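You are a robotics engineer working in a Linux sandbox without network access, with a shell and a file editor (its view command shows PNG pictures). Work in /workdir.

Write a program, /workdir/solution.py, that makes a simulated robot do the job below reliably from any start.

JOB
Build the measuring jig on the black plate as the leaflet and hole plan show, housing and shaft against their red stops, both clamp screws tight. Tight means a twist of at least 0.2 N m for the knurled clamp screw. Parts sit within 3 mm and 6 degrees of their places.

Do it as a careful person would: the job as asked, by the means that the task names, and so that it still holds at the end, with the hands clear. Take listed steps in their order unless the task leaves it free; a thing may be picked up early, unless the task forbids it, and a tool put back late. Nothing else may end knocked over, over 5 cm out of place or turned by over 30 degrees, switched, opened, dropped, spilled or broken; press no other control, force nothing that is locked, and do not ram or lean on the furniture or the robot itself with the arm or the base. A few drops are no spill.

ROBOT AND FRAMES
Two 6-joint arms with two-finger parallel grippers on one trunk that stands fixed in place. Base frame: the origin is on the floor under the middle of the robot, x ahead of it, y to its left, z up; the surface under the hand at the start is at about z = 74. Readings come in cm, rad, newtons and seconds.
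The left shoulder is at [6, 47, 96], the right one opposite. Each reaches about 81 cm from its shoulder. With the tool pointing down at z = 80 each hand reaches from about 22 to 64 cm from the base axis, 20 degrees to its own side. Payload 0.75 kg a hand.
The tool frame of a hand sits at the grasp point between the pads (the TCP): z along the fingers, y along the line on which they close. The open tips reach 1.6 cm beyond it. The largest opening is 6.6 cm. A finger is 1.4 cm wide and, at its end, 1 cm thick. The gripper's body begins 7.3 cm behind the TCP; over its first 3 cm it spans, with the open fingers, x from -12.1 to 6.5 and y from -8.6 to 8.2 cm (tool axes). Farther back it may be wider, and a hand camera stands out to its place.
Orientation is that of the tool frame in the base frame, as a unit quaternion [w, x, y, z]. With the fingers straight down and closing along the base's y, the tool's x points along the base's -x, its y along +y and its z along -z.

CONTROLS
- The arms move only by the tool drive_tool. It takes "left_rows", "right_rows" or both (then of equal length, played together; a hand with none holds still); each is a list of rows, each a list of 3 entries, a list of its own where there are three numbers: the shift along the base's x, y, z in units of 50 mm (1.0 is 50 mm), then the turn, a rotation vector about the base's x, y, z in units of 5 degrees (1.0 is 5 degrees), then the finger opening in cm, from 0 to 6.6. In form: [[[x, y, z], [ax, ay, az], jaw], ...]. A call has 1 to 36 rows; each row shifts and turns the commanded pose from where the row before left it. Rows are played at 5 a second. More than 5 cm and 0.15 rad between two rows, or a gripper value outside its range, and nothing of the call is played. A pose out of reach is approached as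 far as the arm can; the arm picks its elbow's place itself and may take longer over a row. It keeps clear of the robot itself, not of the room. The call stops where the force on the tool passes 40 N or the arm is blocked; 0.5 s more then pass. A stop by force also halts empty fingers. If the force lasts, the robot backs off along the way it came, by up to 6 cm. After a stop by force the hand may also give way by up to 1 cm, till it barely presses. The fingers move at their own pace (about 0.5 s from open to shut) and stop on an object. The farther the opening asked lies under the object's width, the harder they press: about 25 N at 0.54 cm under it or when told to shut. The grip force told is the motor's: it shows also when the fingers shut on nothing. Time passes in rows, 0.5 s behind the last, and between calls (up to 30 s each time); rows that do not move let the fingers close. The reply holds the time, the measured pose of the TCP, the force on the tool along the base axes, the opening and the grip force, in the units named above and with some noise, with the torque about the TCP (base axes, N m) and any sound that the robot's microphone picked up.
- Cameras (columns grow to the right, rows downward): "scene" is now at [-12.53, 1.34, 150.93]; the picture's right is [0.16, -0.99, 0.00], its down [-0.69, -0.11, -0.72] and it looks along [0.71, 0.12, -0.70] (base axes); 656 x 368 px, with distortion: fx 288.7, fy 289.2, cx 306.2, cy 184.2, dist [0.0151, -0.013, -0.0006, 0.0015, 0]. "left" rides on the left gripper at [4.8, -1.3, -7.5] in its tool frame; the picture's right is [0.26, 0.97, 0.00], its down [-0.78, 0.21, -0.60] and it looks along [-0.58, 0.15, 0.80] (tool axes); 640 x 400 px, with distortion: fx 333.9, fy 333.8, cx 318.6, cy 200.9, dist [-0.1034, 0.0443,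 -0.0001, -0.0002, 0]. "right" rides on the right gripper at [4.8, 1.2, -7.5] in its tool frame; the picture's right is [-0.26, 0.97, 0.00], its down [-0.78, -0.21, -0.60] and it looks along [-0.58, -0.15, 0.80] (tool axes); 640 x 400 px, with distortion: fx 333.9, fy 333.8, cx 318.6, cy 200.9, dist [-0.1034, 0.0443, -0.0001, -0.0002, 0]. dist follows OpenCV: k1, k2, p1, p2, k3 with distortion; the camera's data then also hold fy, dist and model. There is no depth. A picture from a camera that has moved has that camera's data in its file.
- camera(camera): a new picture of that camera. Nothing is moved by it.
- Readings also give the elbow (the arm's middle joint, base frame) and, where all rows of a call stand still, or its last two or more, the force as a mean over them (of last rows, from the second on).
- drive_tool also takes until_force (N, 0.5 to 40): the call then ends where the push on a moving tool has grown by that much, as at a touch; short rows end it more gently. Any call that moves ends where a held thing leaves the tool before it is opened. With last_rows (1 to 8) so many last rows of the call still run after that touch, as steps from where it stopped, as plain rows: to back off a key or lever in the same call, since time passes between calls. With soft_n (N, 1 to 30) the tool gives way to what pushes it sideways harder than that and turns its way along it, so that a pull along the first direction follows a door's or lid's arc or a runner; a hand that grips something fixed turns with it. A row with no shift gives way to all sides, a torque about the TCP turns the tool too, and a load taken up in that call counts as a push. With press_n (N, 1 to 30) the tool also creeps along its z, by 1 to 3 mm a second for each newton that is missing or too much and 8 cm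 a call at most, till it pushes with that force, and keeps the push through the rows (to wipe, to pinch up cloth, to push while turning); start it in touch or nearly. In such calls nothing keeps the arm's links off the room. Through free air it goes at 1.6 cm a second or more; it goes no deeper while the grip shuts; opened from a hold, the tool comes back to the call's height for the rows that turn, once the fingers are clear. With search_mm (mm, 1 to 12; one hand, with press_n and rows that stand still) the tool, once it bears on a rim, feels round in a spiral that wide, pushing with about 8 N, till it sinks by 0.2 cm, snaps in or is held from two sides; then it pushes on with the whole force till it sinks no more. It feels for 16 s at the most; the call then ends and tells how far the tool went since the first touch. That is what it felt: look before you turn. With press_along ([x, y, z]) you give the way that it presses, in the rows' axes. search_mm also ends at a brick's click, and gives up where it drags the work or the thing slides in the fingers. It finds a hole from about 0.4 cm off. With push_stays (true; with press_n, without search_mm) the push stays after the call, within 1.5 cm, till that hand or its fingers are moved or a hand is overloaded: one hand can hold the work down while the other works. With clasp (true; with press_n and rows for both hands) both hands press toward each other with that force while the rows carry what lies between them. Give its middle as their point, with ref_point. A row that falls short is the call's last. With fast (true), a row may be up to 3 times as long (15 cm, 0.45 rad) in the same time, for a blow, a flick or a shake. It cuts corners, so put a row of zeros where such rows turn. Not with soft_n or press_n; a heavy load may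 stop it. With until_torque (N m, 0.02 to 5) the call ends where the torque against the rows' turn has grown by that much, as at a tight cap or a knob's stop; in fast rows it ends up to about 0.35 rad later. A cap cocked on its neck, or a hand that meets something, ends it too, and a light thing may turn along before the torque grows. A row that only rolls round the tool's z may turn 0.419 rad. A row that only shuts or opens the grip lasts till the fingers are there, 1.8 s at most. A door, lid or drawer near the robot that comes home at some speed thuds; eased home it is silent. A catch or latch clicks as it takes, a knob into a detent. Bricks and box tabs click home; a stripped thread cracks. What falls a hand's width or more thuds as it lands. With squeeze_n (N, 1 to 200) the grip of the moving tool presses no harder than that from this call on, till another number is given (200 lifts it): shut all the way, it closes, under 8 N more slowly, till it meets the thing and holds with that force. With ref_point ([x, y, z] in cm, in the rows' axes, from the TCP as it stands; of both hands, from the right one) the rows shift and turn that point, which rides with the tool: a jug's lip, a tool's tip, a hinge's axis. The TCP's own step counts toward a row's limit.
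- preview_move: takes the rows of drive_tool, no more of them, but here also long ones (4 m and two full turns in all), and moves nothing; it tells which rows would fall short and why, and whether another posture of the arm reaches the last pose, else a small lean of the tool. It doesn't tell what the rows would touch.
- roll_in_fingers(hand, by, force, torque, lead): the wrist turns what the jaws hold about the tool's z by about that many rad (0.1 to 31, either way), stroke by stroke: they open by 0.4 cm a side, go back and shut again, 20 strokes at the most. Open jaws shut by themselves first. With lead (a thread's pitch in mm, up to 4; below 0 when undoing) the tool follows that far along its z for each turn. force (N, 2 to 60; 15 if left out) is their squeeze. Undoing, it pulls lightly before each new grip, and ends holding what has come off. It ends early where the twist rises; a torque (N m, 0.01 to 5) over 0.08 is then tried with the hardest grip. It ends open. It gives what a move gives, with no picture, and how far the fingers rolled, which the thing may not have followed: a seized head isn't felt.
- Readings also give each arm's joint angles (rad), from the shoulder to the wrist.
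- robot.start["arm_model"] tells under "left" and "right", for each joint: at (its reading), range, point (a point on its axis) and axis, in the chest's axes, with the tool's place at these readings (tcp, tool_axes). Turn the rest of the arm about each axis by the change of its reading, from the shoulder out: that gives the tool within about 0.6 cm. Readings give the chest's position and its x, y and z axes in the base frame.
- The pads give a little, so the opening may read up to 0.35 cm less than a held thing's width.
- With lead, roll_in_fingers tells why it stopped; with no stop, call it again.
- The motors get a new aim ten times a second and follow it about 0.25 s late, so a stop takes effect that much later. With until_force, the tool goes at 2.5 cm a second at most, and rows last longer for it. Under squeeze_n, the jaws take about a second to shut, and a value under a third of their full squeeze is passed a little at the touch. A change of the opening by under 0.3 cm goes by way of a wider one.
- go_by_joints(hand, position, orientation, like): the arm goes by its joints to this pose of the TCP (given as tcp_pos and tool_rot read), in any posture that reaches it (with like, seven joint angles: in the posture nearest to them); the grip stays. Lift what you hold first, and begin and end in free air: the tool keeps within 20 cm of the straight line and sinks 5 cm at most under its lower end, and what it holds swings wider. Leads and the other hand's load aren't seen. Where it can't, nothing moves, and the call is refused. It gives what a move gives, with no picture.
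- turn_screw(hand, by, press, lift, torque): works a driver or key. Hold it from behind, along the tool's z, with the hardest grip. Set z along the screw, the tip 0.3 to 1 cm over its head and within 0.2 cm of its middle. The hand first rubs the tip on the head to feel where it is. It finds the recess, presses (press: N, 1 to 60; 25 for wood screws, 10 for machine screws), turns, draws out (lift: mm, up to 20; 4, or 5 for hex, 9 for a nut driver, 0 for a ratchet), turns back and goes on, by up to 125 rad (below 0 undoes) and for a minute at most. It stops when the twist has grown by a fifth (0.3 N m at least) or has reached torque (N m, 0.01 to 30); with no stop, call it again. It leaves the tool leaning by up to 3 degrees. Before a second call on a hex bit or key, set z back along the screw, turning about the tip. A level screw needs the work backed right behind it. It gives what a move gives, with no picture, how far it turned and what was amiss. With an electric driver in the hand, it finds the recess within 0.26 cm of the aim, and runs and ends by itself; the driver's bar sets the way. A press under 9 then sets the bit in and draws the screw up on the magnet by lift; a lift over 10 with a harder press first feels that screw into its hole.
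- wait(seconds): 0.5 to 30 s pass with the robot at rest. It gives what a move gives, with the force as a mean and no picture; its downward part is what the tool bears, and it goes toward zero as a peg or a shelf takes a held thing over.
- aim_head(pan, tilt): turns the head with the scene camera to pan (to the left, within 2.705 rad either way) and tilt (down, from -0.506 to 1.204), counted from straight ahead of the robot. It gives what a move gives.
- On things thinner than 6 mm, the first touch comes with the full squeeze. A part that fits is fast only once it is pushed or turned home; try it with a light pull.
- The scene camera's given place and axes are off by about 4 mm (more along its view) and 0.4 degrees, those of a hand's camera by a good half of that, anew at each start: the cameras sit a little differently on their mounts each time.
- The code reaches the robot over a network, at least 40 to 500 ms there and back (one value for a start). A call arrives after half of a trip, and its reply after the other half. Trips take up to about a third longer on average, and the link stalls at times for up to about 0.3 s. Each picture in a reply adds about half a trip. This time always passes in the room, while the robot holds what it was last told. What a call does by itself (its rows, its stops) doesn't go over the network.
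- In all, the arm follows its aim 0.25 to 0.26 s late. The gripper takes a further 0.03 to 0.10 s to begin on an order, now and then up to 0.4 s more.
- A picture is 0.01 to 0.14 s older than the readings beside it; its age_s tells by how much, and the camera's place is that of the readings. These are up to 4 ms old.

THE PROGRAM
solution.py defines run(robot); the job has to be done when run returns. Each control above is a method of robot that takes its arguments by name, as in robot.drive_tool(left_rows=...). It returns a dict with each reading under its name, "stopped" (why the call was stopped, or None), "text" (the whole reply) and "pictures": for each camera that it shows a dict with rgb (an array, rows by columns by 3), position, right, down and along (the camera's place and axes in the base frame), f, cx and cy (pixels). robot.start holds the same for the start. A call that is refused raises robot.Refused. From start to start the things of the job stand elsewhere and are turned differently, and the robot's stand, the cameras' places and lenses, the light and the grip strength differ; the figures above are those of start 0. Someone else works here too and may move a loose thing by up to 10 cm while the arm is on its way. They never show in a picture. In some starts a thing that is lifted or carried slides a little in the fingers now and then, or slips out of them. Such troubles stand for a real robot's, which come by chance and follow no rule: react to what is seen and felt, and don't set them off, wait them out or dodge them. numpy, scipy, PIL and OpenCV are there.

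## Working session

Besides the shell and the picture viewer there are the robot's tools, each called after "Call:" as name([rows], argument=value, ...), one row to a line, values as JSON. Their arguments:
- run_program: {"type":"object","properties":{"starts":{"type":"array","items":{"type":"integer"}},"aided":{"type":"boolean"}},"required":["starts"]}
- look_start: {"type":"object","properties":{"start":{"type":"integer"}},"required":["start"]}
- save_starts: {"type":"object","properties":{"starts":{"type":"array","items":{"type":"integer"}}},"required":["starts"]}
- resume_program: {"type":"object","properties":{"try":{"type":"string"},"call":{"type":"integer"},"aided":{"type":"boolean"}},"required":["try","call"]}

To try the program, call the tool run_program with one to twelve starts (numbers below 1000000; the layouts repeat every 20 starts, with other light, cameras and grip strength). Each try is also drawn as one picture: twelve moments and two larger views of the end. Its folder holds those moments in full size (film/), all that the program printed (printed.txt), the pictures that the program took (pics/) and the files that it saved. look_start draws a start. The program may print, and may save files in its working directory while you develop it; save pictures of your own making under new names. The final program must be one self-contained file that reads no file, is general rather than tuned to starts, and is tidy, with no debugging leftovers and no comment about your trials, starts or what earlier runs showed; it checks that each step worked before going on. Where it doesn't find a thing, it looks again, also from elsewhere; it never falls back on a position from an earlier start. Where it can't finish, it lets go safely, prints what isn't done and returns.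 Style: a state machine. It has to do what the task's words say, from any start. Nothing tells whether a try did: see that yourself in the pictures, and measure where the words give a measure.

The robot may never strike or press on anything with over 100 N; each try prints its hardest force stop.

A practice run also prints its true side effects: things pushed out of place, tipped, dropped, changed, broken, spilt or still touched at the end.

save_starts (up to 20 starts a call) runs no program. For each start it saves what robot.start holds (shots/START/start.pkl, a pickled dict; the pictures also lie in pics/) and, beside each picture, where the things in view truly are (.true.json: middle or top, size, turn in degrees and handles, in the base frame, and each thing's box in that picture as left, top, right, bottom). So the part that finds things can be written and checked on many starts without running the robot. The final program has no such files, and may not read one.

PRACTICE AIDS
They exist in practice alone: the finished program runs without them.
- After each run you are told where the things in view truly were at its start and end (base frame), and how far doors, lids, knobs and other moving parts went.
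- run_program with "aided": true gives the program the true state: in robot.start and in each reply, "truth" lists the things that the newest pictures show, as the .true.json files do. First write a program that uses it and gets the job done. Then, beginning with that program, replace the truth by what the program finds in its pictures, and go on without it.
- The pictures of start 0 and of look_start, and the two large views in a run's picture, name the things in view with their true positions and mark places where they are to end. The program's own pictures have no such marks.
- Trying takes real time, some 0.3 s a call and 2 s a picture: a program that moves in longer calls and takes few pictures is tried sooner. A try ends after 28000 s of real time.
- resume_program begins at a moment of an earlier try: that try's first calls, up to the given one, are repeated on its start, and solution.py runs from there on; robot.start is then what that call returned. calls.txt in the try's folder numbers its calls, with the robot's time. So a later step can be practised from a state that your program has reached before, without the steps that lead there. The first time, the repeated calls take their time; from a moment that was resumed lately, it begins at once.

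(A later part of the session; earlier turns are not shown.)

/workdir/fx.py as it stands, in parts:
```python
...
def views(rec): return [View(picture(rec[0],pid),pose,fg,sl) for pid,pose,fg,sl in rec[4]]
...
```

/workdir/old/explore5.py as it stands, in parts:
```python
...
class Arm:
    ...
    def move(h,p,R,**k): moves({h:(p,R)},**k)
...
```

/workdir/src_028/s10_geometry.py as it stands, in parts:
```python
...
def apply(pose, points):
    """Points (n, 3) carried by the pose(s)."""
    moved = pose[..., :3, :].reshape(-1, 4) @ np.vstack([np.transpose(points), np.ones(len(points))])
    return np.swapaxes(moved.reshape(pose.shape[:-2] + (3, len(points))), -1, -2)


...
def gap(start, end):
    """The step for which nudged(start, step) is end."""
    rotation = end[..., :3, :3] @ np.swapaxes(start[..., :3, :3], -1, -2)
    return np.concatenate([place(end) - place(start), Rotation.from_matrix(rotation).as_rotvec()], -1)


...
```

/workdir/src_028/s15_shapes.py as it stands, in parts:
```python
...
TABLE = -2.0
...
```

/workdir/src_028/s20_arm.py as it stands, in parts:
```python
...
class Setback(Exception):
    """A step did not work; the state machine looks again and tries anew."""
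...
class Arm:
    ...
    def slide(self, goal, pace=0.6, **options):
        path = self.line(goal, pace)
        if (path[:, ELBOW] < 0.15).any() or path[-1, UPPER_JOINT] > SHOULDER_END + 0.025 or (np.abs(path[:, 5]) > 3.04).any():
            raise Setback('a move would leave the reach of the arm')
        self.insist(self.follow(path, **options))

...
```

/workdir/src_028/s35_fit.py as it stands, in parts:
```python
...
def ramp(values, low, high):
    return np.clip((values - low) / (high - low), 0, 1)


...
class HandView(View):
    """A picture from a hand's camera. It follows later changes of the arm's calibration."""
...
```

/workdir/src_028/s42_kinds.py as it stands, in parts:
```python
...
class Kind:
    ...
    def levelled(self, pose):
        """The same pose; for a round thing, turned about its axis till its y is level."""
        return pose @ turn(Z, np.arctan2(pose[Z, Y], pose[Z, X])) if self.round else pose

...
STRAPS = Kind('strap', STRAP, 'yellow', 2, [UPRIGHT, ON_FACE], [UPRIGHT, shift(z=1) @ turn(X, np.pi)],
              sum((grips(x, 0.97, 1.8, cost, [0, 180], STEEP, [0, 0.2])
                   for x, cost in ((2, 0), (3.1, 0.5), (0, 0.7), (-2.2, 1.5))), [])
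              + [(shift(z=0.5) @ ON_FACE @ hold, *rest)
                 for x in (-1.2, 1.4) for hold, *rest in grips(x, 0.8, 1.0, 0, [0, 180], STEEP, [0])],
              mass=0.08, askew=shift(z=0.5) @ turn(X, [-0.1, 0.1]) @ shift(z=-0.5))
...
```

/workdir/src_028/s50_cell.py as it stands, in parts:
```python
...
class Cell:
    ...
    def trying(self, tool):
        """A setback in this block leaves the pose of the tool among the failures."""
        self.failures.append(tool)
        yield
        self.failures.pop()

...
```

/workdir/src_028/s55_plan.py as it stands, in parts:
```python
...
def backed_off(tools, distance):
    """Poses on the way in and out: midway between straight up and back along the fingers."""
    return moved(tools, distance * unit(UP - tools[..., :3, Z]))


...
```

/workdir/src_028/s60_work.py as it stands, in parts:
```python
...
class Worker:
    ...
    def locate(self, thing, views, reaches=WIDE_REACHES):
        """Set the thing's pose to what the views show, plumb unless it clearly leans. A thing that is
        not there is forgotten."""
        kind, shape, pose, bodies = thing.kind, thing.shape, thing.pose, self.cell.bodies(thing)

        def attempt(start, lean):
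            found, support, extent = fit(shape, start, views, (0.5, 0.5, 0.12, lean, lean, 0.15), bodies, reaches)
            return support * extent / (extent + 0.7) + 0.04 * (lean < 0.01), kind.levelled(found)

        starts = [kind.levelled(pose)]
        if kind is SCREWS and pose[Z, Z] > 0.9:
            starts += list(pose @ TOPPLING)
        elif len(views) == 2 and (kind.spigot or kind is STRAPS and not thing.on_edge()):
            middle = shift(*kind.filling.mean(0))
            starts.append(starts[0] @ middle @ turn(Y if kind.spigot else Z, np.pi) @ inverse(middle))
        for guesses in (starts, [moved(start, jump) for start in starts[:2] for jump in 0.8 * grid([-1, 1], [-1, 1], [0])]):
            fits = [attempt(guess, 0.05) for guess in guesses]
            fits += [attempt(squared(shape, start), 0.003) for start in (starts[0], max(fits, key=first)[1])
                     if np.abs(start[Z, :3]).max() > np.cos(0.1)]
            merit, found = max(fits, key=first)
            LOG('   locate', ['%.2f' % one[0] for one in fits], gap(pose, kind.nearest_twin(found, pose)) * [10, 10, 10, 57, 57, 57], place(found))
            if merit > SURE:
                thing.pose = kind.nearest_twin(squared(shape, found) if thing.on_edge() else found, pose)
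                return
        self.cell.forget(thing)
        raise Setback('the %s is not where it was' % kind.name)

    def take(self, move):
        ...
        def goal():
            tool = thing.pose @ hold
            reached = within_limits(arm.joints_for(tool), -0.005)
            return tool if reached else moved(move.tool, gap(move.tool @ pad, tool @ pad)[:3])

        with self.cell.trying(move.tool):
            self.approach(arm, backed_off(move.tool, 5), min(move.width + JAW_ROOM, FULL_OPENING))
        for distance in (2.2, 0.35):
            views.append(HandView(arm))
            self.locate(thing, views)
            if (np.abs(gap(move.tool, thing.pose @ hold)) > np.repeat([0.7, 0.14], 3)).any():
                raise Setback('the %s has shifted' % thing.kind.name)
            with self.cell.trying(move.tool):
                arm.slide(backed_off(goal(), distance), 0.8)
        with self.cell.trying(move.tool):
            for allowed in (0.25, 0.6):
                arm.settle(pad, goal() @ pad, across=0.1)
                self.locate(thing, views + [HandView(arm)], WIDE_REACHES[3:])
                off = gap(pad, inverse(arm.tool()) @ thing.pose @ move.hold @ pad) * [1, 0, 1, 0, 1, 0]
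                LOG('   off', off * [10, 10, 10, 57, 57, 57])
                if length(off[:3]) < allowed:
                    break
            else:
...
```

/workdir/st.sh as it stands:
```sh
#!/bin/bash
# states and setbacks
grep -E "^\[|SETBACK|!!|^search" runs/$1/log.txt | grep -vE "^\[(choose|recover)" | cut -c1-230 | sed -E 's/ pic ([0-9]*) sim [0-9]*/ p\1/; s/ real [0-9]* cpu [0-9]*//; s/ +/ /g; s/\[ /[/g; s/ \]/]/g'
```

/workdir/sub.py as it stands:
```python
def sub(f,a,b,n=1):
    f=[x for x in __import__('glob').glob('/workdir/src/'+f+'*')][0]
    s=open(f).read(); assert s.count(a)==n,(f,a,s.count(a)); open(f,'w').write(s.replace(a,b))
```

```bash
cd /workdir; cat src/s55_plan.py
```

```text
# ---------------------------------------------------------------------------------------------
# Planning: which arm takes a thing how, and where it is set down on the way if need be
# ---------------------------------------------------------------------------------------------

STEEPEST_LEAN, STEEPEST_JAWS = 62 * DEG, 35 * DEG
STOPOVER_COST, UNCHECKED_COST, HIDDEN_TIP_COST = 5.0, 1.0, 10.0
ARC_STEP = 7.5 * DEG
MOST_RESCUES = 10
JOINT_ROOM = np.array([0.07, 0.015, 0.07, 0.07, 0.07, 0.07])

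Move = collections.namedtuple('Move', 'cost thing arm tool hold width seat stance rough', defaults=[False])
Sweep = collections.namedtuple('Sweep', 'cost thing arm start end after')


def backed_off(tools, distance):
    """Poses on the way in and out: midway between straight up and back along the fingers."""
    return moved(tools, distance * unit(UP - tools[..., :3, Z]))


def wrists(arm, tools):
    """Where the wrist is for these poses, counted from the shoulder."""
    return place(tools) - HAND * tools[:, :3, Z] - place(arm.foot(arm.base, arm.errors))


def strain(arm, tools):
    """How awkward these poses are for the arm; infinite where it cannot take them, back off and rise from them."""
    costs, wrist = np.full(len(tools), np.inf), wrists(arm, tools)
    index = np.nonzero((length(wrist) < 59.5) & (length(wrist + 9.5 * UP) < 59.9) & (length(wrist[:, :2]) > 14)
                       & (-tools[:, Z, Z] > np.cos(STEEPEST_LEAN)) & (np.abs(tools[:, Z, Y]) < np.sin(STEEPEST_JAWS)))[0]
    joints, backed = arm.joints_for(np.array([tools[index], backed_off(tools[index], 5)]))
    _, _, bend, roll, pitch, spin = joints.T
    usable = within_limits(joints, JOINT_ROOM) & within_limits(backed) & (np.abs(backed - joints).max(1) < 1)
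    costs[index] = np.where(usable, 0, np.inf) + (
        (np.arccos(np.clip(-tools[index, Z, Z], -1, 1)) / 0.7) ** 2 + 8 * tools[index, Z, Y] ** 2 + 0.3 * roll ** 2
        + 1.5 * ramp(-bend, -0.85, -0.4) + ramp(-pitch, -0.65, -0.3) + ramp(pitch, 1.85, 2.05) + ramp(np.abs(spin), 2.6, 2.9))
    return costs


def distance_to(bodies, points):
    distances = [shape.distance(apply(inverse(pose), points)) for shape, pose in bodies]
    return np.min(distances + [np.full(len(points), np.inf)], 0)


class Planner:
    """Plans for one thing among the others, which are those of the cell unless they are given."""

    def __init__(self, cell, thing, others=None):
        self.cell, self.thing, self.kind = cell, thing, thing.kind
        self.others = [other for other in (cell.things if others is None else others) if other is not thing]
        self.obstacles = bodies_of(self.others) + cell.walls(None)[:-2]
        self.loose = [(other.shape, other.pose) for other in self.others if other.seat is None and other.kind.loose]
        self.open_holes = PLAIN_HOLES[heights(bodies_of(self.others), PLAIN_HOLES[:, :2]) < 0.1]

    def around(self, pose, reach):
        return [body for body in self.obstacles if distance_to([body], place(pose)[None])[0] < reach]

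    def floor(self, pose):
        """The table's height as the hand will find it by a thing in this pose, which cannot have sunk into it."""
        return np.clip(apply(pose, self.kind.shape.skin)[:, Z].min(), TABLE - 0.3, TABLE)

    def room(self, pose, tools, openings):
        """How much room the hand has at these poses, and on its ways in and out, with the thing in that pose."""
        around, room, floor = self.around(pose, 28), np.full(len(tools), 0.4), self.floor(pose)
        for opening in np.unique(openings):
            points, needs = hand_points(opening)
            for way, itself in [(tools, 0), (backed_off(tools, 1.5), 1), (backed_off(tools, 3.2), 1),
                                (backed_off(tools, 5), 1), (moved(tools, 2 * UP), 0), (moved(tools, 4.5 * UP), 0)]:
                index = np.nonzero((openings == opening) & (room > 0))[0]
                if len(index):
                    room[index] = np.minimum(room[index], clearance(
                        way[index], points, needs, around + [(self.kind.shape, pose)] * itself, floor, 0.4))
        return room

    def jaw_room(self, tool, width):
        """By how much the fingers can open from a thing of this width and still keep well clear of the others."""
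        rooms = JAW_ROOM * np.array([2.2, 1.6])
        clear = self.room(self.thing.pose, np.array([tool, tool]), np.minimum(width + rooms, FULL_OPENING)) >= 0.4
        return rooms[clear].max(initial=JAW_ROOM)

    def crowding(self, pose, tools, openings):
        room = self.room(pose, tools, openings)
        return np.where(room > 0, 1.5 * (1 - room / 0.4) ** 2, np.inf) + self.cell.regret(tools)

    def blindness(self, arm, pose, tools):
        """A cost for seeing few of the plate's rings from just above these poses."""
        if not len(tools) or length(PLAIN_HOLES[:, :2] - place(pose)[:2]).min() > 3:
            return 0.0
        rings = self.cell.sights(arm, moved(tools, 3 * UP), self.open_holes, 2.0)[0].sum(1)
        return (2.4 if self.kind is SCREWS else 1.2) * np.exp(-rings / 4)

    def tools(self, pose, holds):
        """The tool's poses for each hold and each of the thing's stances in this pose."""
        return self.kind.levelled(pose) @ self.kind.stances @ holds[:, None]

    def costs(self, pose, exact=True, holds=None, widths=None):
        """For each arm and hold: the least cost of having the thing in this pose, and the tool's pose then."""
        holds, widths = (self.kind.holds, self.kind.widths) if holds is None else (holds, widths)
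        tools = self.tools(pose, holds)
        flat = tools.reshape(-1, 4, 4)
        costs = np.array([strain(arm, flat) for arm in self.cell.arms])
        if exact:
            index = np.nonzero(np.isfinite(costs).any(0))[0]
            costs[:, index] += self.crowding(pose, flat[index], np.repeat(widths + JAW_ROOM, tools.shape[1])[index])
            for arm, own in zip(self.cell.arms, costs):
                own[np.isfinite(own)] += self.blindness(arm, pose, flat[np.isfinite(own)])
        else:
            costs += UNCHECKED_COST
        costs = costs.reshape((-1,) + tools.shape[:2]) + self.kind.stance_costs
        return costs.min(2), tools[np.arange(len(holds)), costs.argmin(2)]

    def stance(self, arm, hold, width, seat):
        """The pose in which this arm can best put the thing into the seat with this hold, or None."""
        costs, tools = self.costs(seat.pose, True, hold[None], np.array([width]))
        own = self.cell.arms.index(arm)
        return tools[own, 0] @ inverse(hold) if np.isfinite(costs[own, 0]) else None

    def grasp_cost(self, pose):
        """About the least cost of taking the thing from this pose."""
        kind = self.kind
        for some in np.split(np.argsort((self.costs(pose, False)[0] + kind.hold_costs).min(0)), [6, 30]):
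            costs = self.costs(pose, True, kind.holds[some], kind.widths[some])[0] + kind.hold_costs[some]
            cost = costs.min(initial=np.inf)
            if np.isfinite(cost):
                break
        return cost

    def seat_costs(self, seat, exact):
        blocked = exact and distance_to(self.loose, apply(seat.pose, self.kind.shape.skin)).min() < 0.5
        costs = self.costs(seat.pose, exact)[0] + (np.inf if blocked else 0.0)
        if self.kind is SCREWS and seat.depth:
            eyes = place(self.kind.holds @ self.cell.arms[0].lens()) - place(seat.tip)
            costs += HIDDEN_TIP_COST * (length(eyes[:, :2]) < 0.28 * eyes[:, Z])
        return costs

    def buried(self):
        """Whether another thing lies on this one."""
        itself = [(self.kind.shape, self.thing.pose)]
        return any(distance_to(itself, apply(shift(z=-0.4) @ other.pose, other.shape.skin)).min() < -0.15
                   for other in self.others if other.kind.loose and other.middle()[Z] > self.thing.middle()[Z] + 0.2)

    def free_spots(self, count, arms):
        """Places on the mat with room for the thing: some that are near all these arms, some near it."""
        spots = self.cell.open_mat(1.0)
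        spots = spots[within(self.cell.seen_mat, spots, 5.5) & ((spots[:, X] < 0) | (np.abs(spots[:, Y]) > 30))]
        room = np.minimum(distance_to(self.obstacles, spots), self.kind.shape.radius + 4)
        spots, room = spots[room > 4.5], room[room > 4.5]
        reaches = np.array([length(spots - place(arm.base @ arm.shoulder)) for arm in arms])
        handy = length(spots - self.thing.middle()) + 2 * np.abs(reaches.min(0) - 46)
        prices = np.array([np.abs(reaches.max(0) - 40), handy]) - 1.5 * room
        chosen = []
        for k in range(min(count, len(spots))):
            chosen.append(spots[prices[k % 2].argmin()])
            prices += 100 * (length(spots - chosen[-1]) < 7)
        return np.reshape(chosen, (-1, 3)) * [1, 1, 0] + TABLE * UP

    def on_mat(self, lies, arms):
        """Seats at free places on the mat, with the thing lying in one of these ways."""
        shape, seats = self.kind.shape, []
        for spot, lie in itertools.product(self.free_spots(6, arms), lies):
            lying = pose_from(lie[:3, :3], np.zeros(3)) @ shift(*-shape.centre)
            yaws = ROUND[::24 if self.kind.round and abs(lie[Z, Z]) == 1 else 2]
            for pose in shift(*spot) @ yaws @ shift(z=-apply(lying, shape.corners)[:, Z].min()) @ lying:
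                skin = apply(pose, shape.skin[::4])
                if distance_to(self.obstacles, skin).min() > 1.2 and within(self.cell.seen_mat, skin, 1.0).all():
                    seats.append(Seat(self.kind, pose, 'the mat', shape.centre))
        return seats

    def stopovers(self):
        """Seats in which the thing can wait: in spare holes of the plate, or lying on the mat."""
        kind, seats = self.kind, []
        if kind.spigot and kind is not SCREWS:
            taken = bodies_of(self.others)[1:] + [(seat.kind.shape, seat.pose) for seat in FULL_JIG]
            yaws = [0] if kind.round else range(0, 180, 30)
            seats += [in_hole(kind, name, yaw) for name, hole in HOLES.items() for yaw in yaws
                      if distance_to(taken, hole + np.arange(0.5, 5)[:, None] * UP).min() > 1.55]
        lies = [lie for lie in kind.lies if lie[Z, Z] < 0.5] if kind.spigot else kind.lies[:1]
        seats += self.on_mat(lies, self.cell.arms)
        return [seat for seat in seats if length(seat.miss(self.thing.pose) * np.repeat([1, 5], 3)) > 1.5]

    def way_out(self, arm, hold, width, seats):
        """The easiest of these seats that the thing can be put in with this hold, and its pose there."""
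        own = self.cell.arms.index(arm)
        costs = [self.costs(seat.pose, False, hold[None], np.array([width]))[0][own, 0] for seat in seats]
        for k in np.argsort(costs)[:np.isfinite(costs).sum()]:
            stance = self.stance(arm, hold, width, seats[k])
            if stance is not None:
                return seats[k], stance

    def dump(self, arm):
        """For a held thing that cannot be set down properly: the pose of the tool, low over a free place on
        the mat, from which it has least far to sink and to tip."""
        turns = (ROUND[::2, None] @ HEADINGS).reshape(-1, 4, 4) @ shift(*-PAD)
        turns = moved(turns, (0.3 - self.cell.lowest(arm, turns))[:, None] * UP)
        poses, ups = turns @ arm.grip, np.vstack([(lie @ self.kind.twins)[:, Z, :3] for lie in self.kind.lies])
        falls = apply(poses, self.kind.shape.corners)[..., Z].min(1) + 2 * length(poses[:, None, Z, :3] - ups).min(1)
        tools = (shift(*self.free_spots(6, [arm]).T)[:, None] @ turns).reshape(-1, 4, 4)
        costs = strain(arm, tools) + self.cell.regret(tools) + 4 * np.resize(falls, len(tools))
        tools = tools[np.argsort(costs)[:min(np.isfinite(costs).sum(), 300)]]
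        tools = tools[clearance(tools, *self.cell.outline(arm), self.obstacles, -np.inf) > 0.5]
        if not len(tools):
            raise Setback('there is no room to put the %s down' % self.kind.name)
        return tools[0]

    def first_move(self, goal, direct=True):
        """The first move on the best route to the goal, or None. Unless the route is to be direct, the
        thing will wait at its first stopover, and it does not matter what is in the way of the goal now."""
        kind = self.kind
        start, tools = self.costs(self.thing.pose)
        start = start + kind.hold_costs
        seats, table, exact = [goal], [self.seat_costs(goal, direct)], {0}
        if not np.isfinite(start).any() or not np.isfinite(table[0]).any() or self.buried():
            return None
        if not direct or (start + table[0]).min() > STOPOVER_COST + 2:
            seats += self.stopovers()
            table += [self.seat_costs(seat, False) for seat in seats[1:]]
        table = np.array(table)
        while len(exact) < 40:
            onward = [np.r_[0, np.full(len(seats) - 1, np.inf)]]
            for _ in range(3):
                carried = (table + onward[-1][:, None, None]).min(0)
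                onward.append(np.r_[0, STOPOVER_COST + (table[1:] + kind.hold_costs + carried).min((1, 2), initial=np.inf)])
            totals = start + table + onward.pop()[:, None, None]
            totals[0] += 0 if direct else np.inf
            first, arm, hold = np.unravel_index(totals.argmin(), totals.shape)
            if not np.isfinite(totals.min()):
                return None
            route = [first]
            while route[-1] != 0:
                route.append((table[route[-1]] + kind.hold_costs + table + onward.pop()[:, None, None]).min((1, 2)).argmin())
            if exact.issuperset(route):
                tool, arm, hold, width = tools[arm, hold], self.cell.arms[arm], kind.holds[hold], kind.widths[hold]
                stance = self.stance(arm, hold, width, seats[first])
                return Move(totals.min(), self.thing, arm, tool, hold, width, seats[first], stance)
            for k in set(route) - exact:
                table[k] = self.seat_costs(seats[k], True)
            exact.update(route)

    def shove(self, seat):
        """For a thing that lies nearly right in the seat: the move that takes it there, or None."""
        if seat.is_near(self.thing.pose):
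            kind, (costs, tools) = self.kind, self.costs(self.thing.pose)
            arm, hold = np.unravel_index((costs + kind.hold_costs).argmin(), costs.shape)
            if np.isfinite(costs[arm, hold]):
                tool, arm = tools[arm, hold], self.cell.arms[arm]
                return Move(0.0, self.thing, arm, tool, kind.holds[hold], kind.widths[hold], seat, None)

    def arc(self, longest):
        """The arm and the holds, one after the other, for the best clockwise stroke round a standing screw's head."""
        angles, arcs = -np.arange(0, 2 * np.pi - 0.01, ARC_STEP), []
        holds = [hold for hold, _, _ in grips(0, 1.5, 2.6, 0, [0], STEEP, [0])]
        pose = shift(*HOLES[self.thing.seat.name]) @ shift(z=SCREW_SEATED)
        for arm, hold in itertools.product(self.cell.arms, holds):
            tools = pose @ turn(Z, angles) @ hold
            costs = strain(arm, tools)
            good = np.isfinite(costs)
            costs[good] += self.crowding(pose, tools[good], np.full(good.sum(), 2.6 + JAW_ROOM))
            joints, whim = arm.joints_for(tools), RANDOM.uniform(0, 1.5 * self.thing.mishaps)
            for first, count in itertools.product(range(len(angles)), range(4, round(longest / ARC_STEP) + 2)):
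                index = (first + np.arange(count)) % len(angles)
                if np.abs(np.diff(joints[index], axis=0)).max() < 0.3:
                    arcs.append((costs[index].mean() + 70 / count + whim, arm, turn(Z, angles[index]) @ hold))
        cost, *arc = min(arcs, key=lambda arc: arc[0], default=[np.inf])
        if not np.isfinite(cost):
            raise Setback('no hand can turn the screw at ' + self.thing.seat.name)
        return arc

    def rough_holds(self, arm):
        """The (cost, tool pose, hold, width) of ways in which the fingers would meet the thing on opposite
        sides, square to it or not; the less a small miss would change that, the better."""
        pose, away = self.thing.pose, self.thing.middle() - place(arm.base @ arm.shoulder)
        heading, lean, spin, short = RANDOM.uniform([-1, 0, -np.pi, -0.3], [1, STEEPEST_LEAN, np.pi, 0.7], (12000, 4)).T
        tools = (shift(*apply(pose, RANDOM.choice(self.kind.filling, len(lean))).T)
                 @ turn(Z, np.arctan2(away[Y], away[X]) + heading) @ turn(Y, -lean) @ FINGERS_DOWN
                 @ turn(Z, spin) @ shift(*-PAD) @ shift(z=-short))
        tools = tools[np.isfinite(strain(arm, tools))][:2500]
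        x, y, z = np.moveaxis(apply(inverse(tools) @ pose, self.kind.shape.skin), -1, 0)
        covered = np.minimum(1.8 - z, 0.5 + 0.28 * (1.8 - z) - np.abs(x - PAD[X]))
        sides = np.array([[np.where(covered > depth, side * y, -9).max(1) for side in (-1, 1)]
                          for depth in (-0.25, -0.1, 0.3, 0.55)])
        tools, widths = tools @ shift(y=(sides[1, 1] - sides[1, 0]) / 2), 0.3 * np.round(sides[1].sum(0) / 0.3)
        costs = (strain(arm, tools) + 3 * np.minimum(sides[0] - sides[3], 0.8).sum(0)
                 + 12 * self.kind.mass * length((place(tools @ shift(*PAD)) - self.thing.middle())[:, :2]))
        thinnest = 0.5 if self.kind is SCREWS and pose[Z, Z] < -0.9 else 1.0
        good = (np.isfinite(costs) & ((sides[1] - sides[2]).max(0) < 0.24)
                & (widths > thinnest) & (widths + JAW_ROOM < FULL_OPENING))
        costs = costs[good] + self.crowding(pose, tools[good], widths[good] + JAW_ROOM)
        return [(cost, tool, inverse(pose) @ tool, width) for cost, tool, width in zip(costs, tools[good], widths[good])
                if np.isfinite(cost)
                and distance_to([(self.kind.shape, pose)], apply(tool, hand_points(width + JAW_ROOM)[0])).min() > 0]

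    def haul(self):
        """A move with a rough hold that sets the thing down on a free part of the mat, or None. A strap
        on its edge is held squarely instead, and set down so far askew that it falls flat."""
        kind, arms = self.kind, [] if self.buried() else self.cell.arms
        if self.thing.on_edge():
            lies = turn(X, np.array([-1, 1]) * (np.pi / 2 - 0.98 * STEEPEST_JAWS))
            holds = [(*one, arm) for arm, costs, tools in zip(arms, *self.costs(self.thing.pose))
                     for one in zip(costs, tools, kind.holds, kind.widths) if np.isfinite(one[0])]
        else:
            lies = [lie for lie in kind.lies if lie[Z, Z] > -0.5] if kind.spigot else kind.lies[:1]
            holds = [(*one, arm) for arm in arms for one in self.rough_holds(arm)]
        LOG('  rough holds', len(holds))
        seats = self.on_mat(lies, self.cell.arms)
        for cost, tool, hold, width, arm in sorted(holds, key=first)[:15]:
            found = self.way_out(arm, hold, width, seats)
            if found:
                return Move(cost, self.thing, arm, tool, hold, width, *found, rough=True)

    def pushes(self):
        """Ways to push the thing with a fingertip: where, which way, how far, and its pose then. Where it
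        is tall it topples; else it slides with even friction under it, and sticks to the finger."""
        shape, pose, middle = self.kind.shape, self.thing.pose, self.thing.middle()
        skin = apply(pose, shape.skin) - middle
        axis = np.linalg.svd((skin - skin.mean(0)) * [1, 1, 0], full_matrices=False)[2][0]
        gyration, bottom = np.mean(length(skin[:, :2]) ** 2), skin[:, Z].min()
        for way in turn(Z, np.arange(0, 360, 22.5) * DEG)[:, :3, :3] @ axis:
            side = np.cross(UP, way)
            along, across = skin @ way, skin @ side
            if np.ptp(skin[:, Z]) > max(1.5 * np.ptp(along), 2):
                fallen = nudged(shift(*middle - bottom * way), np.r_[0, 0, 0, np.pi / 2 * side]) @ shift(*-middle) @ pose
                fallen = moved(fallen, (middle[Z] + bottom - apply(fallen, shape.corners)[:, Z].min()) * UP)
                if self.fits(fallen, 0.3):
                    yield middle + along.min() * way, way, 2.0, fallen
                continue
            for share in (0.12, 0.3, 0.5, 0.7, 0.88):
                spot, angle = skin[(along + 3 * np.abs(across - across.min() - share * np.ptp(across))).argmin()], 0.0
                probes = middle + spot - 0.3 * way + 0.1 * np.array([0 * way, way, side])
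                here, ahead, aside = shape.distance(apply(inverse(pose), probes))
                for distance in np.arange(0.5, 6.6, 0.5) if here - ahead > 0.6 * abs(aside - here) else ():
                    angle += 0.5 * np.cross(turn(Z, angle)[:3, :3] @ spot, way)[Z] / (gyration + spot[:2] @ spot[:2])
                    after = shift(*(middle + spot + distance * way)) @ turn(Z, angle) @ shift(*-middle - spot) @ pose
                    if abs(angle) > 1.1 or not self.fits(after, -0.1 if distance < 2 else 0.3):
                        break
                    if distance in (2.0, 3.5, 5.0, 6.5):
                        yield middle + spot, way, distance, after

    def fits(self, pose, room):
        """Whether the thing, pushed to this pose, is on the mat and that far from what is around it."""
        skin = apply(moved(pose, 0.5 * UP), self.kind.shape.skin[::3])
        return (distance_to(self.around(pose, 12), skin).min() > room and within(self.cell.mat, skin, 1.0).all()
                and distance_to(self.loose, skin).min() > 4 * room)

    def shortfall(self, pose):
        """By about how many cm the best hold on the thing in this pose lacks reach and room."""
        tools = self.tools(pose, self.kind.holds)
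        openings, tools = np.repeat(self.kind.widths + JAW_ROOM, tools.shape[1]), tools.reshape(-1, 4, 4)
        index = np.nonzero((tools[:, Z, Z] < -0.65) & (np.abs(tools[:, Z, Y]) < 0.5))[0]
        lacks = np.maximum(np.min([length(wrists(arm, tools[index])) for arm in self.cell.arms], 0) - 58, 0)
        some = np.nonzero(lacks < lacks.min(initial=99) + 4)[0]
        some = RANDOM.permutation(some)[:50]
        return (lacks[some] + 2.5 * (0.4 - self.room(pose, tools[index[some]], openings[index[some]]))).min(initial=99)

    def stroke(self, arm, spot, way, distance):
        """The easiest (cost, start, end) of the shut fingers for such a push, made more or less near their ends."""
        points, needs = hand_points(0.0)
        away = spot - place(arm.base @ arm.shoulder)
        heading, lean, spin, beyond = grid([-40, -20, 0, 20, 40], np.arange(0, 62, 5),
                                           [0, 45, -45, 90, -90, 160, -160], [0.4, 1.1, 1.8]).T
        levels = apply(self.thing.pose, self.kind.shape.corners)[:, Z]
        floor = max(levels.min(), TABLE) + 0.25
        tools = (shift(*spot[:2], np.clip(spot[Z], floor + 0.3, (floor + levels.max()) / 2))
                 @ turn(Z, np.arctan2(away[Y], away[X]) + heading * DEG) @ turn(Y, -lean * DEG) @ FINGERS_DOWN
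                 @ turn(Z, spin * DEG) @ shift(*-PAD) @ shift(z=beyond - 0.8))
        starts = moved(tools, np.maximum(floor - apply(tools, FINGER_POINTS)[..., Z].min(1), 0)[:, None] * UP)
        costs = strain(arm, moved(starts, -way)) + strain(arm, moved(starts, distance * way)) + 2 * np.abs(beyond - 1)
        starts, costs = starts[np.isfinite(costs)], costs[np.isfinite(costs)]
        touching, itself = np.arange(len(starts)), [(self.kind.shape, self.thing.pose)]
        while len(touching):
            starts[touching] = moved(starts[touching], -0.3 * way)
            touching = touching[clearance(starts[touching], points[::2], 0.45, itself, -np.inf) < 0]
        for share, lift in ((0, 0), (1, 0), (0.5, 0), (0, 3), (1, 3)):
            tools = moved(starts, share * (distance + 0.6) * way + lift * UP)
            good = np.isfinite(strain(arm, tools)) | (lift > 0)
            good[good] = clearance(tools[good], points, needs, self.around(self.thing.pose, 34)) > 0
            good[good] = clearance(tools[good], points, needs + 0.5, self.loose, -np.inf) > 0
            starts, costs = starts[good], costs[good]
        return min(zip(costs, starts, moved(starts, (distance + 0.6) * way)), key=first, default=None)

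    def sweep(self):
        """A push with the fingertips that brings the thing nearer to where it can be taken, or None."""
        sweeps = []
        ranked = [(self.shortfall(after) + 0.1 * distance + RANDOM.uniform(0, 0.4 * self.thing.rescues),
                   spot, way, distance, after) for spot, way, distance, after in self.pushes()]
        for lack, *push, after in sorted(ranked, key=first):
            for arm in self.cell.arms:
                stroke = self.stroke(arm, *push)
                if stroke:
                    cost = 2 * lack + 0.2 * stroke[0] + 0.5 * min(self.grasp_cost(after), 10)
                    sweeps.append(Sweep(cost, self.thing, arm, *stroke[1:], after))
            if len(sweeps) >= 8:
                break
        return min(sweeps, key=first, default=None)

    def rescue(self):
        """For a thing that cannot be taken properly: a haul or a sweep, or None. While hauls fail, sweeps
        get their turn."""
        thing = self.thing
        if thing.rescues < MOST_RESCUES:
            haul, sweeps_turn = self.haul(), thing.mishaps > 1 and thing.rescues % 3 > 0 and not thing.on_edge()
            return haul if haul and haul.cost < 8 and not sweeps_turn else self.sweep() or haul
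```

```bash
cd /workdir; ./st.sh 028_start90 | head -50; grep -n "locate" runs/028_start90/log.txt | tail -14 | cut -c1-200; cat fx.py | head -60
```

```text
[prepare] call 0 p0 
[survey] call 52 p11 
search 0 20 ['clamp screw'] [[14.0, -32.0], [-19.0, 29.0], [27.0, -3.0], [22.0, -5.0]]
search 1 24 [] []
[fetch] call 119 p27 reference ball [-3.69 20.02 -1.09] > the mat left cost 2.0 lean 11d w2.1
[put] call 135 p30 lean 12d
[fetch] call 150 p32 clamp screw [14.75 -28.36 -1.12] > the mat right cost 6.3 lean 30c w2.7
[put] call 178 p35 lean 15c
SETBACK the clamp screw is not where it was 
[search] call 195 p37 
search 0 2 [] []
[fetch] call 204 p39 rest post [-17.6 16.91 -0.42] > B3 left cost 2.1 lean 35d w1.8
[put] call 221 p42 lean 34d
[fetch] call 243 p44 rest post [-16.7 2.95 -0.42] > B5 left cost 3.1 lean 34c w1.8
[put] call 259 p47 lean 34c
[fetch] call 276 p49 rest post [-12.83 3.49 -0.4] > C4 left cost 2.0 lean 22c w1.8
SETBACK the rest post is not where it was 
[search] call 282 p50 
search 0 2 [] []
[inspect] call 291 p52 
[fetch] call 303 p55 rest post [-15.03 -4.59 -0.44] > the mat left cost 15.1 lean 34d w1.8
SETBACK the rest post has shifted 
[inspect] call 311 p57 
[fetch] call 324 p60 rest post [-15.03 -4.64 -1.43] > C4 left cost 2.0 lean 23c w1.8
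SETBACK the rest post has shifted 
[inspect] call 331 p62 
[fetch] call 344 p65 rest post [-15.04 -4.63 -0.41] > the mat left cost 14.9 lean 34d w1.8
SETBACK the rest post has shifted 
[inspect] call 352 p67 
[fetch] call 368 p70 rest post [-15.04 -4.64 -1.44] > C4 left cost 2.0 lean 23c w1.8
SETBACK the rest post has shifted 
[inspect] call 377 p72 
[fetch] call 390 p75 rest post [-15.03 -4.62 -0.4] > the mat left cost 14.9 lean 34d w1.8
SETBACK the rest post has shifted 
[inspect] call 398 p77 
[fetch] call 411 p80 rest post [-15.04 -4.65 -1.44] > C4 left cost 2.0 lean 23c w1.8
SETBACK the rest post has shifted 
[inspect] call 418 p82 
[fetch] call 431 p85 rest post [-15.04 -4.6 -0.4] > the mat left cost 14.9 lean 34d w1.8
SETBACK the rest post has shifted 
[inspect] call 439 p87 
[fetch] call 455 p90 rest post [-15.04 -4.65 -1.45] > C4 left cost 2.0 lean 23c w1.8
SETBACK the rest post has shifted 
[inspect] call 464 p92 
[fetch] call 477 p95 rest post [-15.04 -4.6 -0.38] > the mat left cost 14.9 lean 34d w1.8
SETBACK the rest post has shifted 
[give_up] call 485 p97 
[withdraw] call 485 p97 
[report] call 488 p97 
247:   locate ['0.76', '0.80', '0.81'] [ 0.1  -0.24  0.57 -0.01  0.01  0.  ] [-15.03  -4.66   0.05]
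248:   locate ['0.80', '0.80', '0.83', '0.84'] [ -0.09   0.14 -18.94 178.88   7.96  -0.02] [-15.04  -4.64  -1.84]
267:   locate ['0.78', '0.83', '0.82'] [-0.29  0.73 -0.6   0.01 -0.01  0.  ] [-15.06  -4.57  -1.9 ]
268:   locate ['0.77', '0.85', '0.82', '0.90'] [   0.36   -0.49   19.   -176.1    32.37   -0.  ] [-15.03  -4.62  -0.  ]
285:   locate ['0.78', '0.81', '0.82'] [-0.03 -0.52  0.51 -0.01  0.01  0.  ] [-15.03  -4.67   0.05]
286:   locate ['0.80', '0.81', '0.84', '0.85'] [ -0.07   0.2  -18.86 176.61  29.47  -0.03] [-15.04  -4.65  -1.84]
303:   locate ['0.76', '0.81', '0.79'] [-0.5   0.92 -0.52  0.01 -0.01  0.  ] [-15.09  -4.56  -1.89]
304:   locate ['0.77', '0.86', '0.81', '0.90'] [   0.49   -0.4    18.92 -177.77   21.32   -0.01] [-15.04  -4.6    0.  ]
321:   locate ['0.77', '0.81', '0.81'] [ 0.16 -0.71  0.35 -0.01  0.01  0.  ] [-15.02  -4.67   0.04]
322:   locate ['0.80', '0.82', '0.84', '0.85'] [ -0.17   0.21 -18.92 170.66  54.19  -0.01] [-15.04  -4.65  -1.85]
341:   locate ['0.77', '0.83', '0.81'] [-0.54  0.96 -0.4   0.01 -0.01  0.  ] [-15.1   -4.55  -1.89]
342:   locate ['0.79', '0.85', '0.81', '0.90'] [   0.56   -0.48   19.1  -177.69   22.     -0.01] [-15.04  -4.6    0.02]
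359:   locate ['0.76', '0.80', '0.81'] [ 0.25 -0.69  0.65 -0.01  0.02  0.  ] [-15.01  -4.67   0.08]
360:   locate ['0.79', '0.79', '0.83', '0.83'] [ -0.24   0.13 -19.03 175.64  34.79  -0.02] [-15.04  -4.66  -1.82]
# replay recorded fits: from fx import *; F=fits('014_start20'); show(F[k])
from fake import *
import dv,os,cv2
G=dv.__dict__; _f=G['fit']; _v=View.__init__; exec(open('/workdir/src/xh.py').read(),G); G['fit']=_f; View.__init__=_v; G['LOG']=print
def picture(run,pid):
    names=sorted([n for n in os.listdir('/workdir/runs/%s/pics'%run) if n.endswith('png') and not n.startswith('000_')],key=lambda n:int(n.split('_')[0])); n='/workdir/runs/%s/pics/'%run+names[pid-1]
    p=json.load(open(n[:-3]+'json')); p['rgb']=cv2.imread(n)[...,::-1].copy(); return p
def fits(run):
    f=open('/workdir/runs/%s/fits.pkl'%run,'rb'); out=[]
    try:
        while 1: out.append((run,)+G['loads'](pickle.load(f)))
    except EOFError: return out
def views(rec): return [View(picture(rec[0],pid),pose,fg,sl) for pid,pose,fg,sl in rec[4]]
def sname(s): return [k for k,v in G.items() if v is s][0]
def show(rec,pose=None,size=200,scale=2,k=-1): return overlay(views(rec)[k],[(rec[2],rec[7][0] if pose is None else pose)],size,scale,bodies=rec[5][1] if len(rec[5])>1 else ())
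def state(run,n): return G['loads'](open('/workdir/runs/%s/st/%d.pkl'%(run,n),'rb').read(),Fake(pickle.load(open('/workdir/runs/%s/st/start'%run,'rb'))))[0]
def save(ims,cols=3,name='/workdir/v.png'):
    h=max(i.shape[0] for i in ims); w=max(i.shape[1] for i in ims); S=np.zeros((h*-(-len(ims)//cols),w*cols,3),np.uint8)
    for k,i in enumerate(ims): S[k//cols*h:k//cols*h+i.shape[0],k%cols*w:k%cols*w+i.shape[1]]=i
    cv2.imwrite(name,S[...,::-1])
def pics(run): return sorted([n for n in os.listdir('/workdir/runs/%s/pics'%run) if n.endswith('png') and not n.startswith('000_')],key=lambda n:int(n.split('_')[0]))
def hand_view(c,run,pid):
    side=pics(run)[pid-1][:-4].split('_')[1]
    if side=='scene': return None
    p=picture(run,pid); a=[a for a in c.arms if a.side==side][0]; v=HandView.__new__(HandView)
    v.picture,v.arm,v.joints,v.opening=p,a,backward(inverse(a.shoulder)@camera_pose(p)@inverse(a.mount)),6.6; View.__init__(v,p,np.eye(4)); v.update(); return v
def survey(run,last,first=1):
    c=state(run,min(int(n[:-4]) for n in os.listdir('/workdir/runs/%s/st'%run) if n[0]!='s')).cell
    c.views=[v for v in (hand_view(c,run,k) for k in range(first,last+1)) if v]; return c
```

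```bash
cd /workdir; cat > e1.py <<'EOF'
from sub import sub
sub('s60','''        """Set the thing's pose to what the views show, plumb unless it clearly leans. A thing that is
        not there is forgotten."""
        kind, shape, pose, bodies = thing.kind, thing.shape, thing.pose, self.cell.bodies(thing)
''','''        """Set the thing's pose to what the views show: plumb unless it clearly leans, and the same way
        round unless it clearly isn't. A thing that is not there is forgotten."""
        kind, shape, pose, bodies = thing.kind, thing.shape, thing.pose, self.cell.bodies(thing)
        axis = X if kind is STRAPS else Z
''')
sub('s60','''            return support * extent / (extent + 0.7) + 0.04 * (lean < 0.01), kind.levelled(found)
''','''            sunk = ramp(TABLE - apply(found, shape.skin)[:, Z].min(), 0.5, 1.0)
            odds = 0.04 * (lean < 0.01) - 0.05 * (found[:3, axis] @ pose[:3, axis] < 0) - 0.15 * sunk
            return support * extent / (extent + 0.7) + odds, kind.levelled(found)
''')
sub('s60','''            views.append(HandView(arm))
            self.locate(thing, views)
            if (np.abs(gap(move.tool, thing.pose @ hold)) > np.repeat([0.7, 0.14], 3)).any():
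                raise Setback('the %s has shifted' % thing.kind.name)
            with self.cell.trying(move.tool):
                arm.slide(backed_off(goal(), distance), 0.8)
''','''            views.append(HandView(arm))
            self.locate(thing, views)
            with self.cell.trying(move.tool):
                if (np.abs(gap(move.tool, thing.pose @ hold)) > np.repeat([0.7, 0.14], 3)).any():
                    raise Setback('the %s has shifted' % thing.kind.name)
                arm.slide(backed_off(goal(), distance), 0.8)
''')
EOF
python3 e1.py; grep -n "def ramp" -A4 src/s10_geometry.py; grep -n "^SURE\|SURE =" src/*.py; ./st.sh 028_start130 | tail -42; grep -c "has shifted" runs/02[348]_start*/log.txt
```

```text
src/s45_find.py:7:SURE = 0.6
SETBACK the housing is not where it was 
[search] call 840 p135 
search 0 2 [] []
[inspect] call 850 p137 
[fetch] call 864 p140 housing [-12.74 -36.09 -0.58] > the rests right cost 5.5 lean 45d w3.5
[put] call 879 p143 lean 45d
SETBACK the housing is not well seated at the rests 
[inspect] call 929 p162 
[shove] call 944 p165 housing [2.1 2.82 3.39] > the rests left cost 0.0 lean 34d w3.5
[inspect] call 987 p182 
[fetch] call 1003 p185 strap [-12.24 -43.78 -1.56] > B6 right cost 7.2 lean 45c w1.8
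[put] call 1016 p188 lean 45c
[inspect] call 1075 p194 
[fetch] call 1091 p197 strap [-13.71 -12.48 -1.54] > D4 left cost 4.1 lean 34d w1.8
[put] call 1105 p200 lean 34d
[inspect] call 1124 p202 
[fetch] call 1138 p205 clamp screw [3.43 -25.9 -0.86] > B6 right cost 3.4 lean 29c w2.6
[put] call 1158 p208 lean 56d
 !! 1176 stopped in row 2 (right hand): the force on the tool passed its limit at 40 N (the readings are from after the stop); the commanded pose is now the measured one {'stopped in row 2 (right hand)': 'the force on the tool p
SETBACK the right arm was stopped: stopped in row 2 (right hand): the force on the tool passed its limit at 40 N (the readings are from after the stop); the commanded pose is now the measured one 
 !! 1177 stopped in row 5 (right hand): the force on the tool passed its limit at 40 N (the readings are from after the stop); the commanded pose is now the measured one {'stopped in row 5 (right hand)': 'the force on the tool p
SETBACK the right arm was stopped: stopped in row 5 (right hand): the force on the tool passed its limit at 40 N (the readings are from after the stop); the commanded pose is now the measured one 
 !! 1178 stopped in row 6 (right hand): the force on the tool passed its limit at 40 N (the readings are from after the stop); the commanded pose is now the measured one {'stopped in row 6 (right hand)': 'the force on the tool p
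SETBACK the right arm was stopped: stopped in row 6 (right hand): the force on the tool passed its limit at 40 N (the readings are from after the stop); the commanded pose is now the measured one 
 !! 1179 stopped in row 6 (right hand): the force on the tool passed its limit at 40 N (the readings are from after the stop); the commanded pose is now the measured one {'stopped in row 6 (right hand)': 'the force on the tool p
SETBACK the right arm was stopped: stopped in row 6 (right hand): the force on the tool passed its limit at 40 N (the readings are from after the stop); the commanded pose is now the measured one 
 !! 1180 stopped in row 8 (right hand): the arm was blocked (hand on something outside); the commanded pose is now the measured one {'stopped in row 8 (right hand)': 'the arm was blocked (hand on something outside); the commande
SETBACK the right arm was stopped: stopped in row 8 (right hand): the arm was blocked (hand on something outside); the commanded pose is now the measured one 
[search] call 1182 p209 
search 0 2 [] []
[inspect] call 1193 p211 
[run_down] call 1209 p214 
[tighten] call 1540 p228 
[inspect] call 1665 p234 
[fetch] call 1680 p237 clamp screw [-14.01 -23.07 -1.09] > D4 right cost 4.1 lean 25c w2.6
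[put] call 1699 p240 lean 56d
[inspect] call 1718 p242 
[run_down] call 1733 p245 
[tighten] call 1858 p250 
[inspect] call 1989 p256 
[withdraw] call 2005 p259 
[report] call 2007 p259 
runs/024_start100/log.txt:1
runs/024_start55/log.txt:0
runs/024_start56/log.txt:0
runs/024_start57/log.txt:0
runs/024_start58/log.txt:0
runs/024_start59/log.txt:0
runs/024_start61/log.txt:0
runs/024_start62/log.txt:0
runs/024_start68/log.txt:0
runs/024_start69/log.txt:0
runs/024_start70/log.txt:0
runs/024_start74/log.txt:0
runs/028_start122/log.txt:0
runs/028_start130/log.txt:0
runs/028_start63/log.txt:2
runs/028_start64/log.txt:0
runs/028_start66/log.txt:0
runs/028_start67/log.txt:0
runs/028_start71/log.txt:1
runs/028_start73/log.txt:0
runs/028_start76/log.txt:0
runs/028_start79/log.txt:0
runs/028_start82/log.txt:0
runs/028_start90/log.txt:9
```

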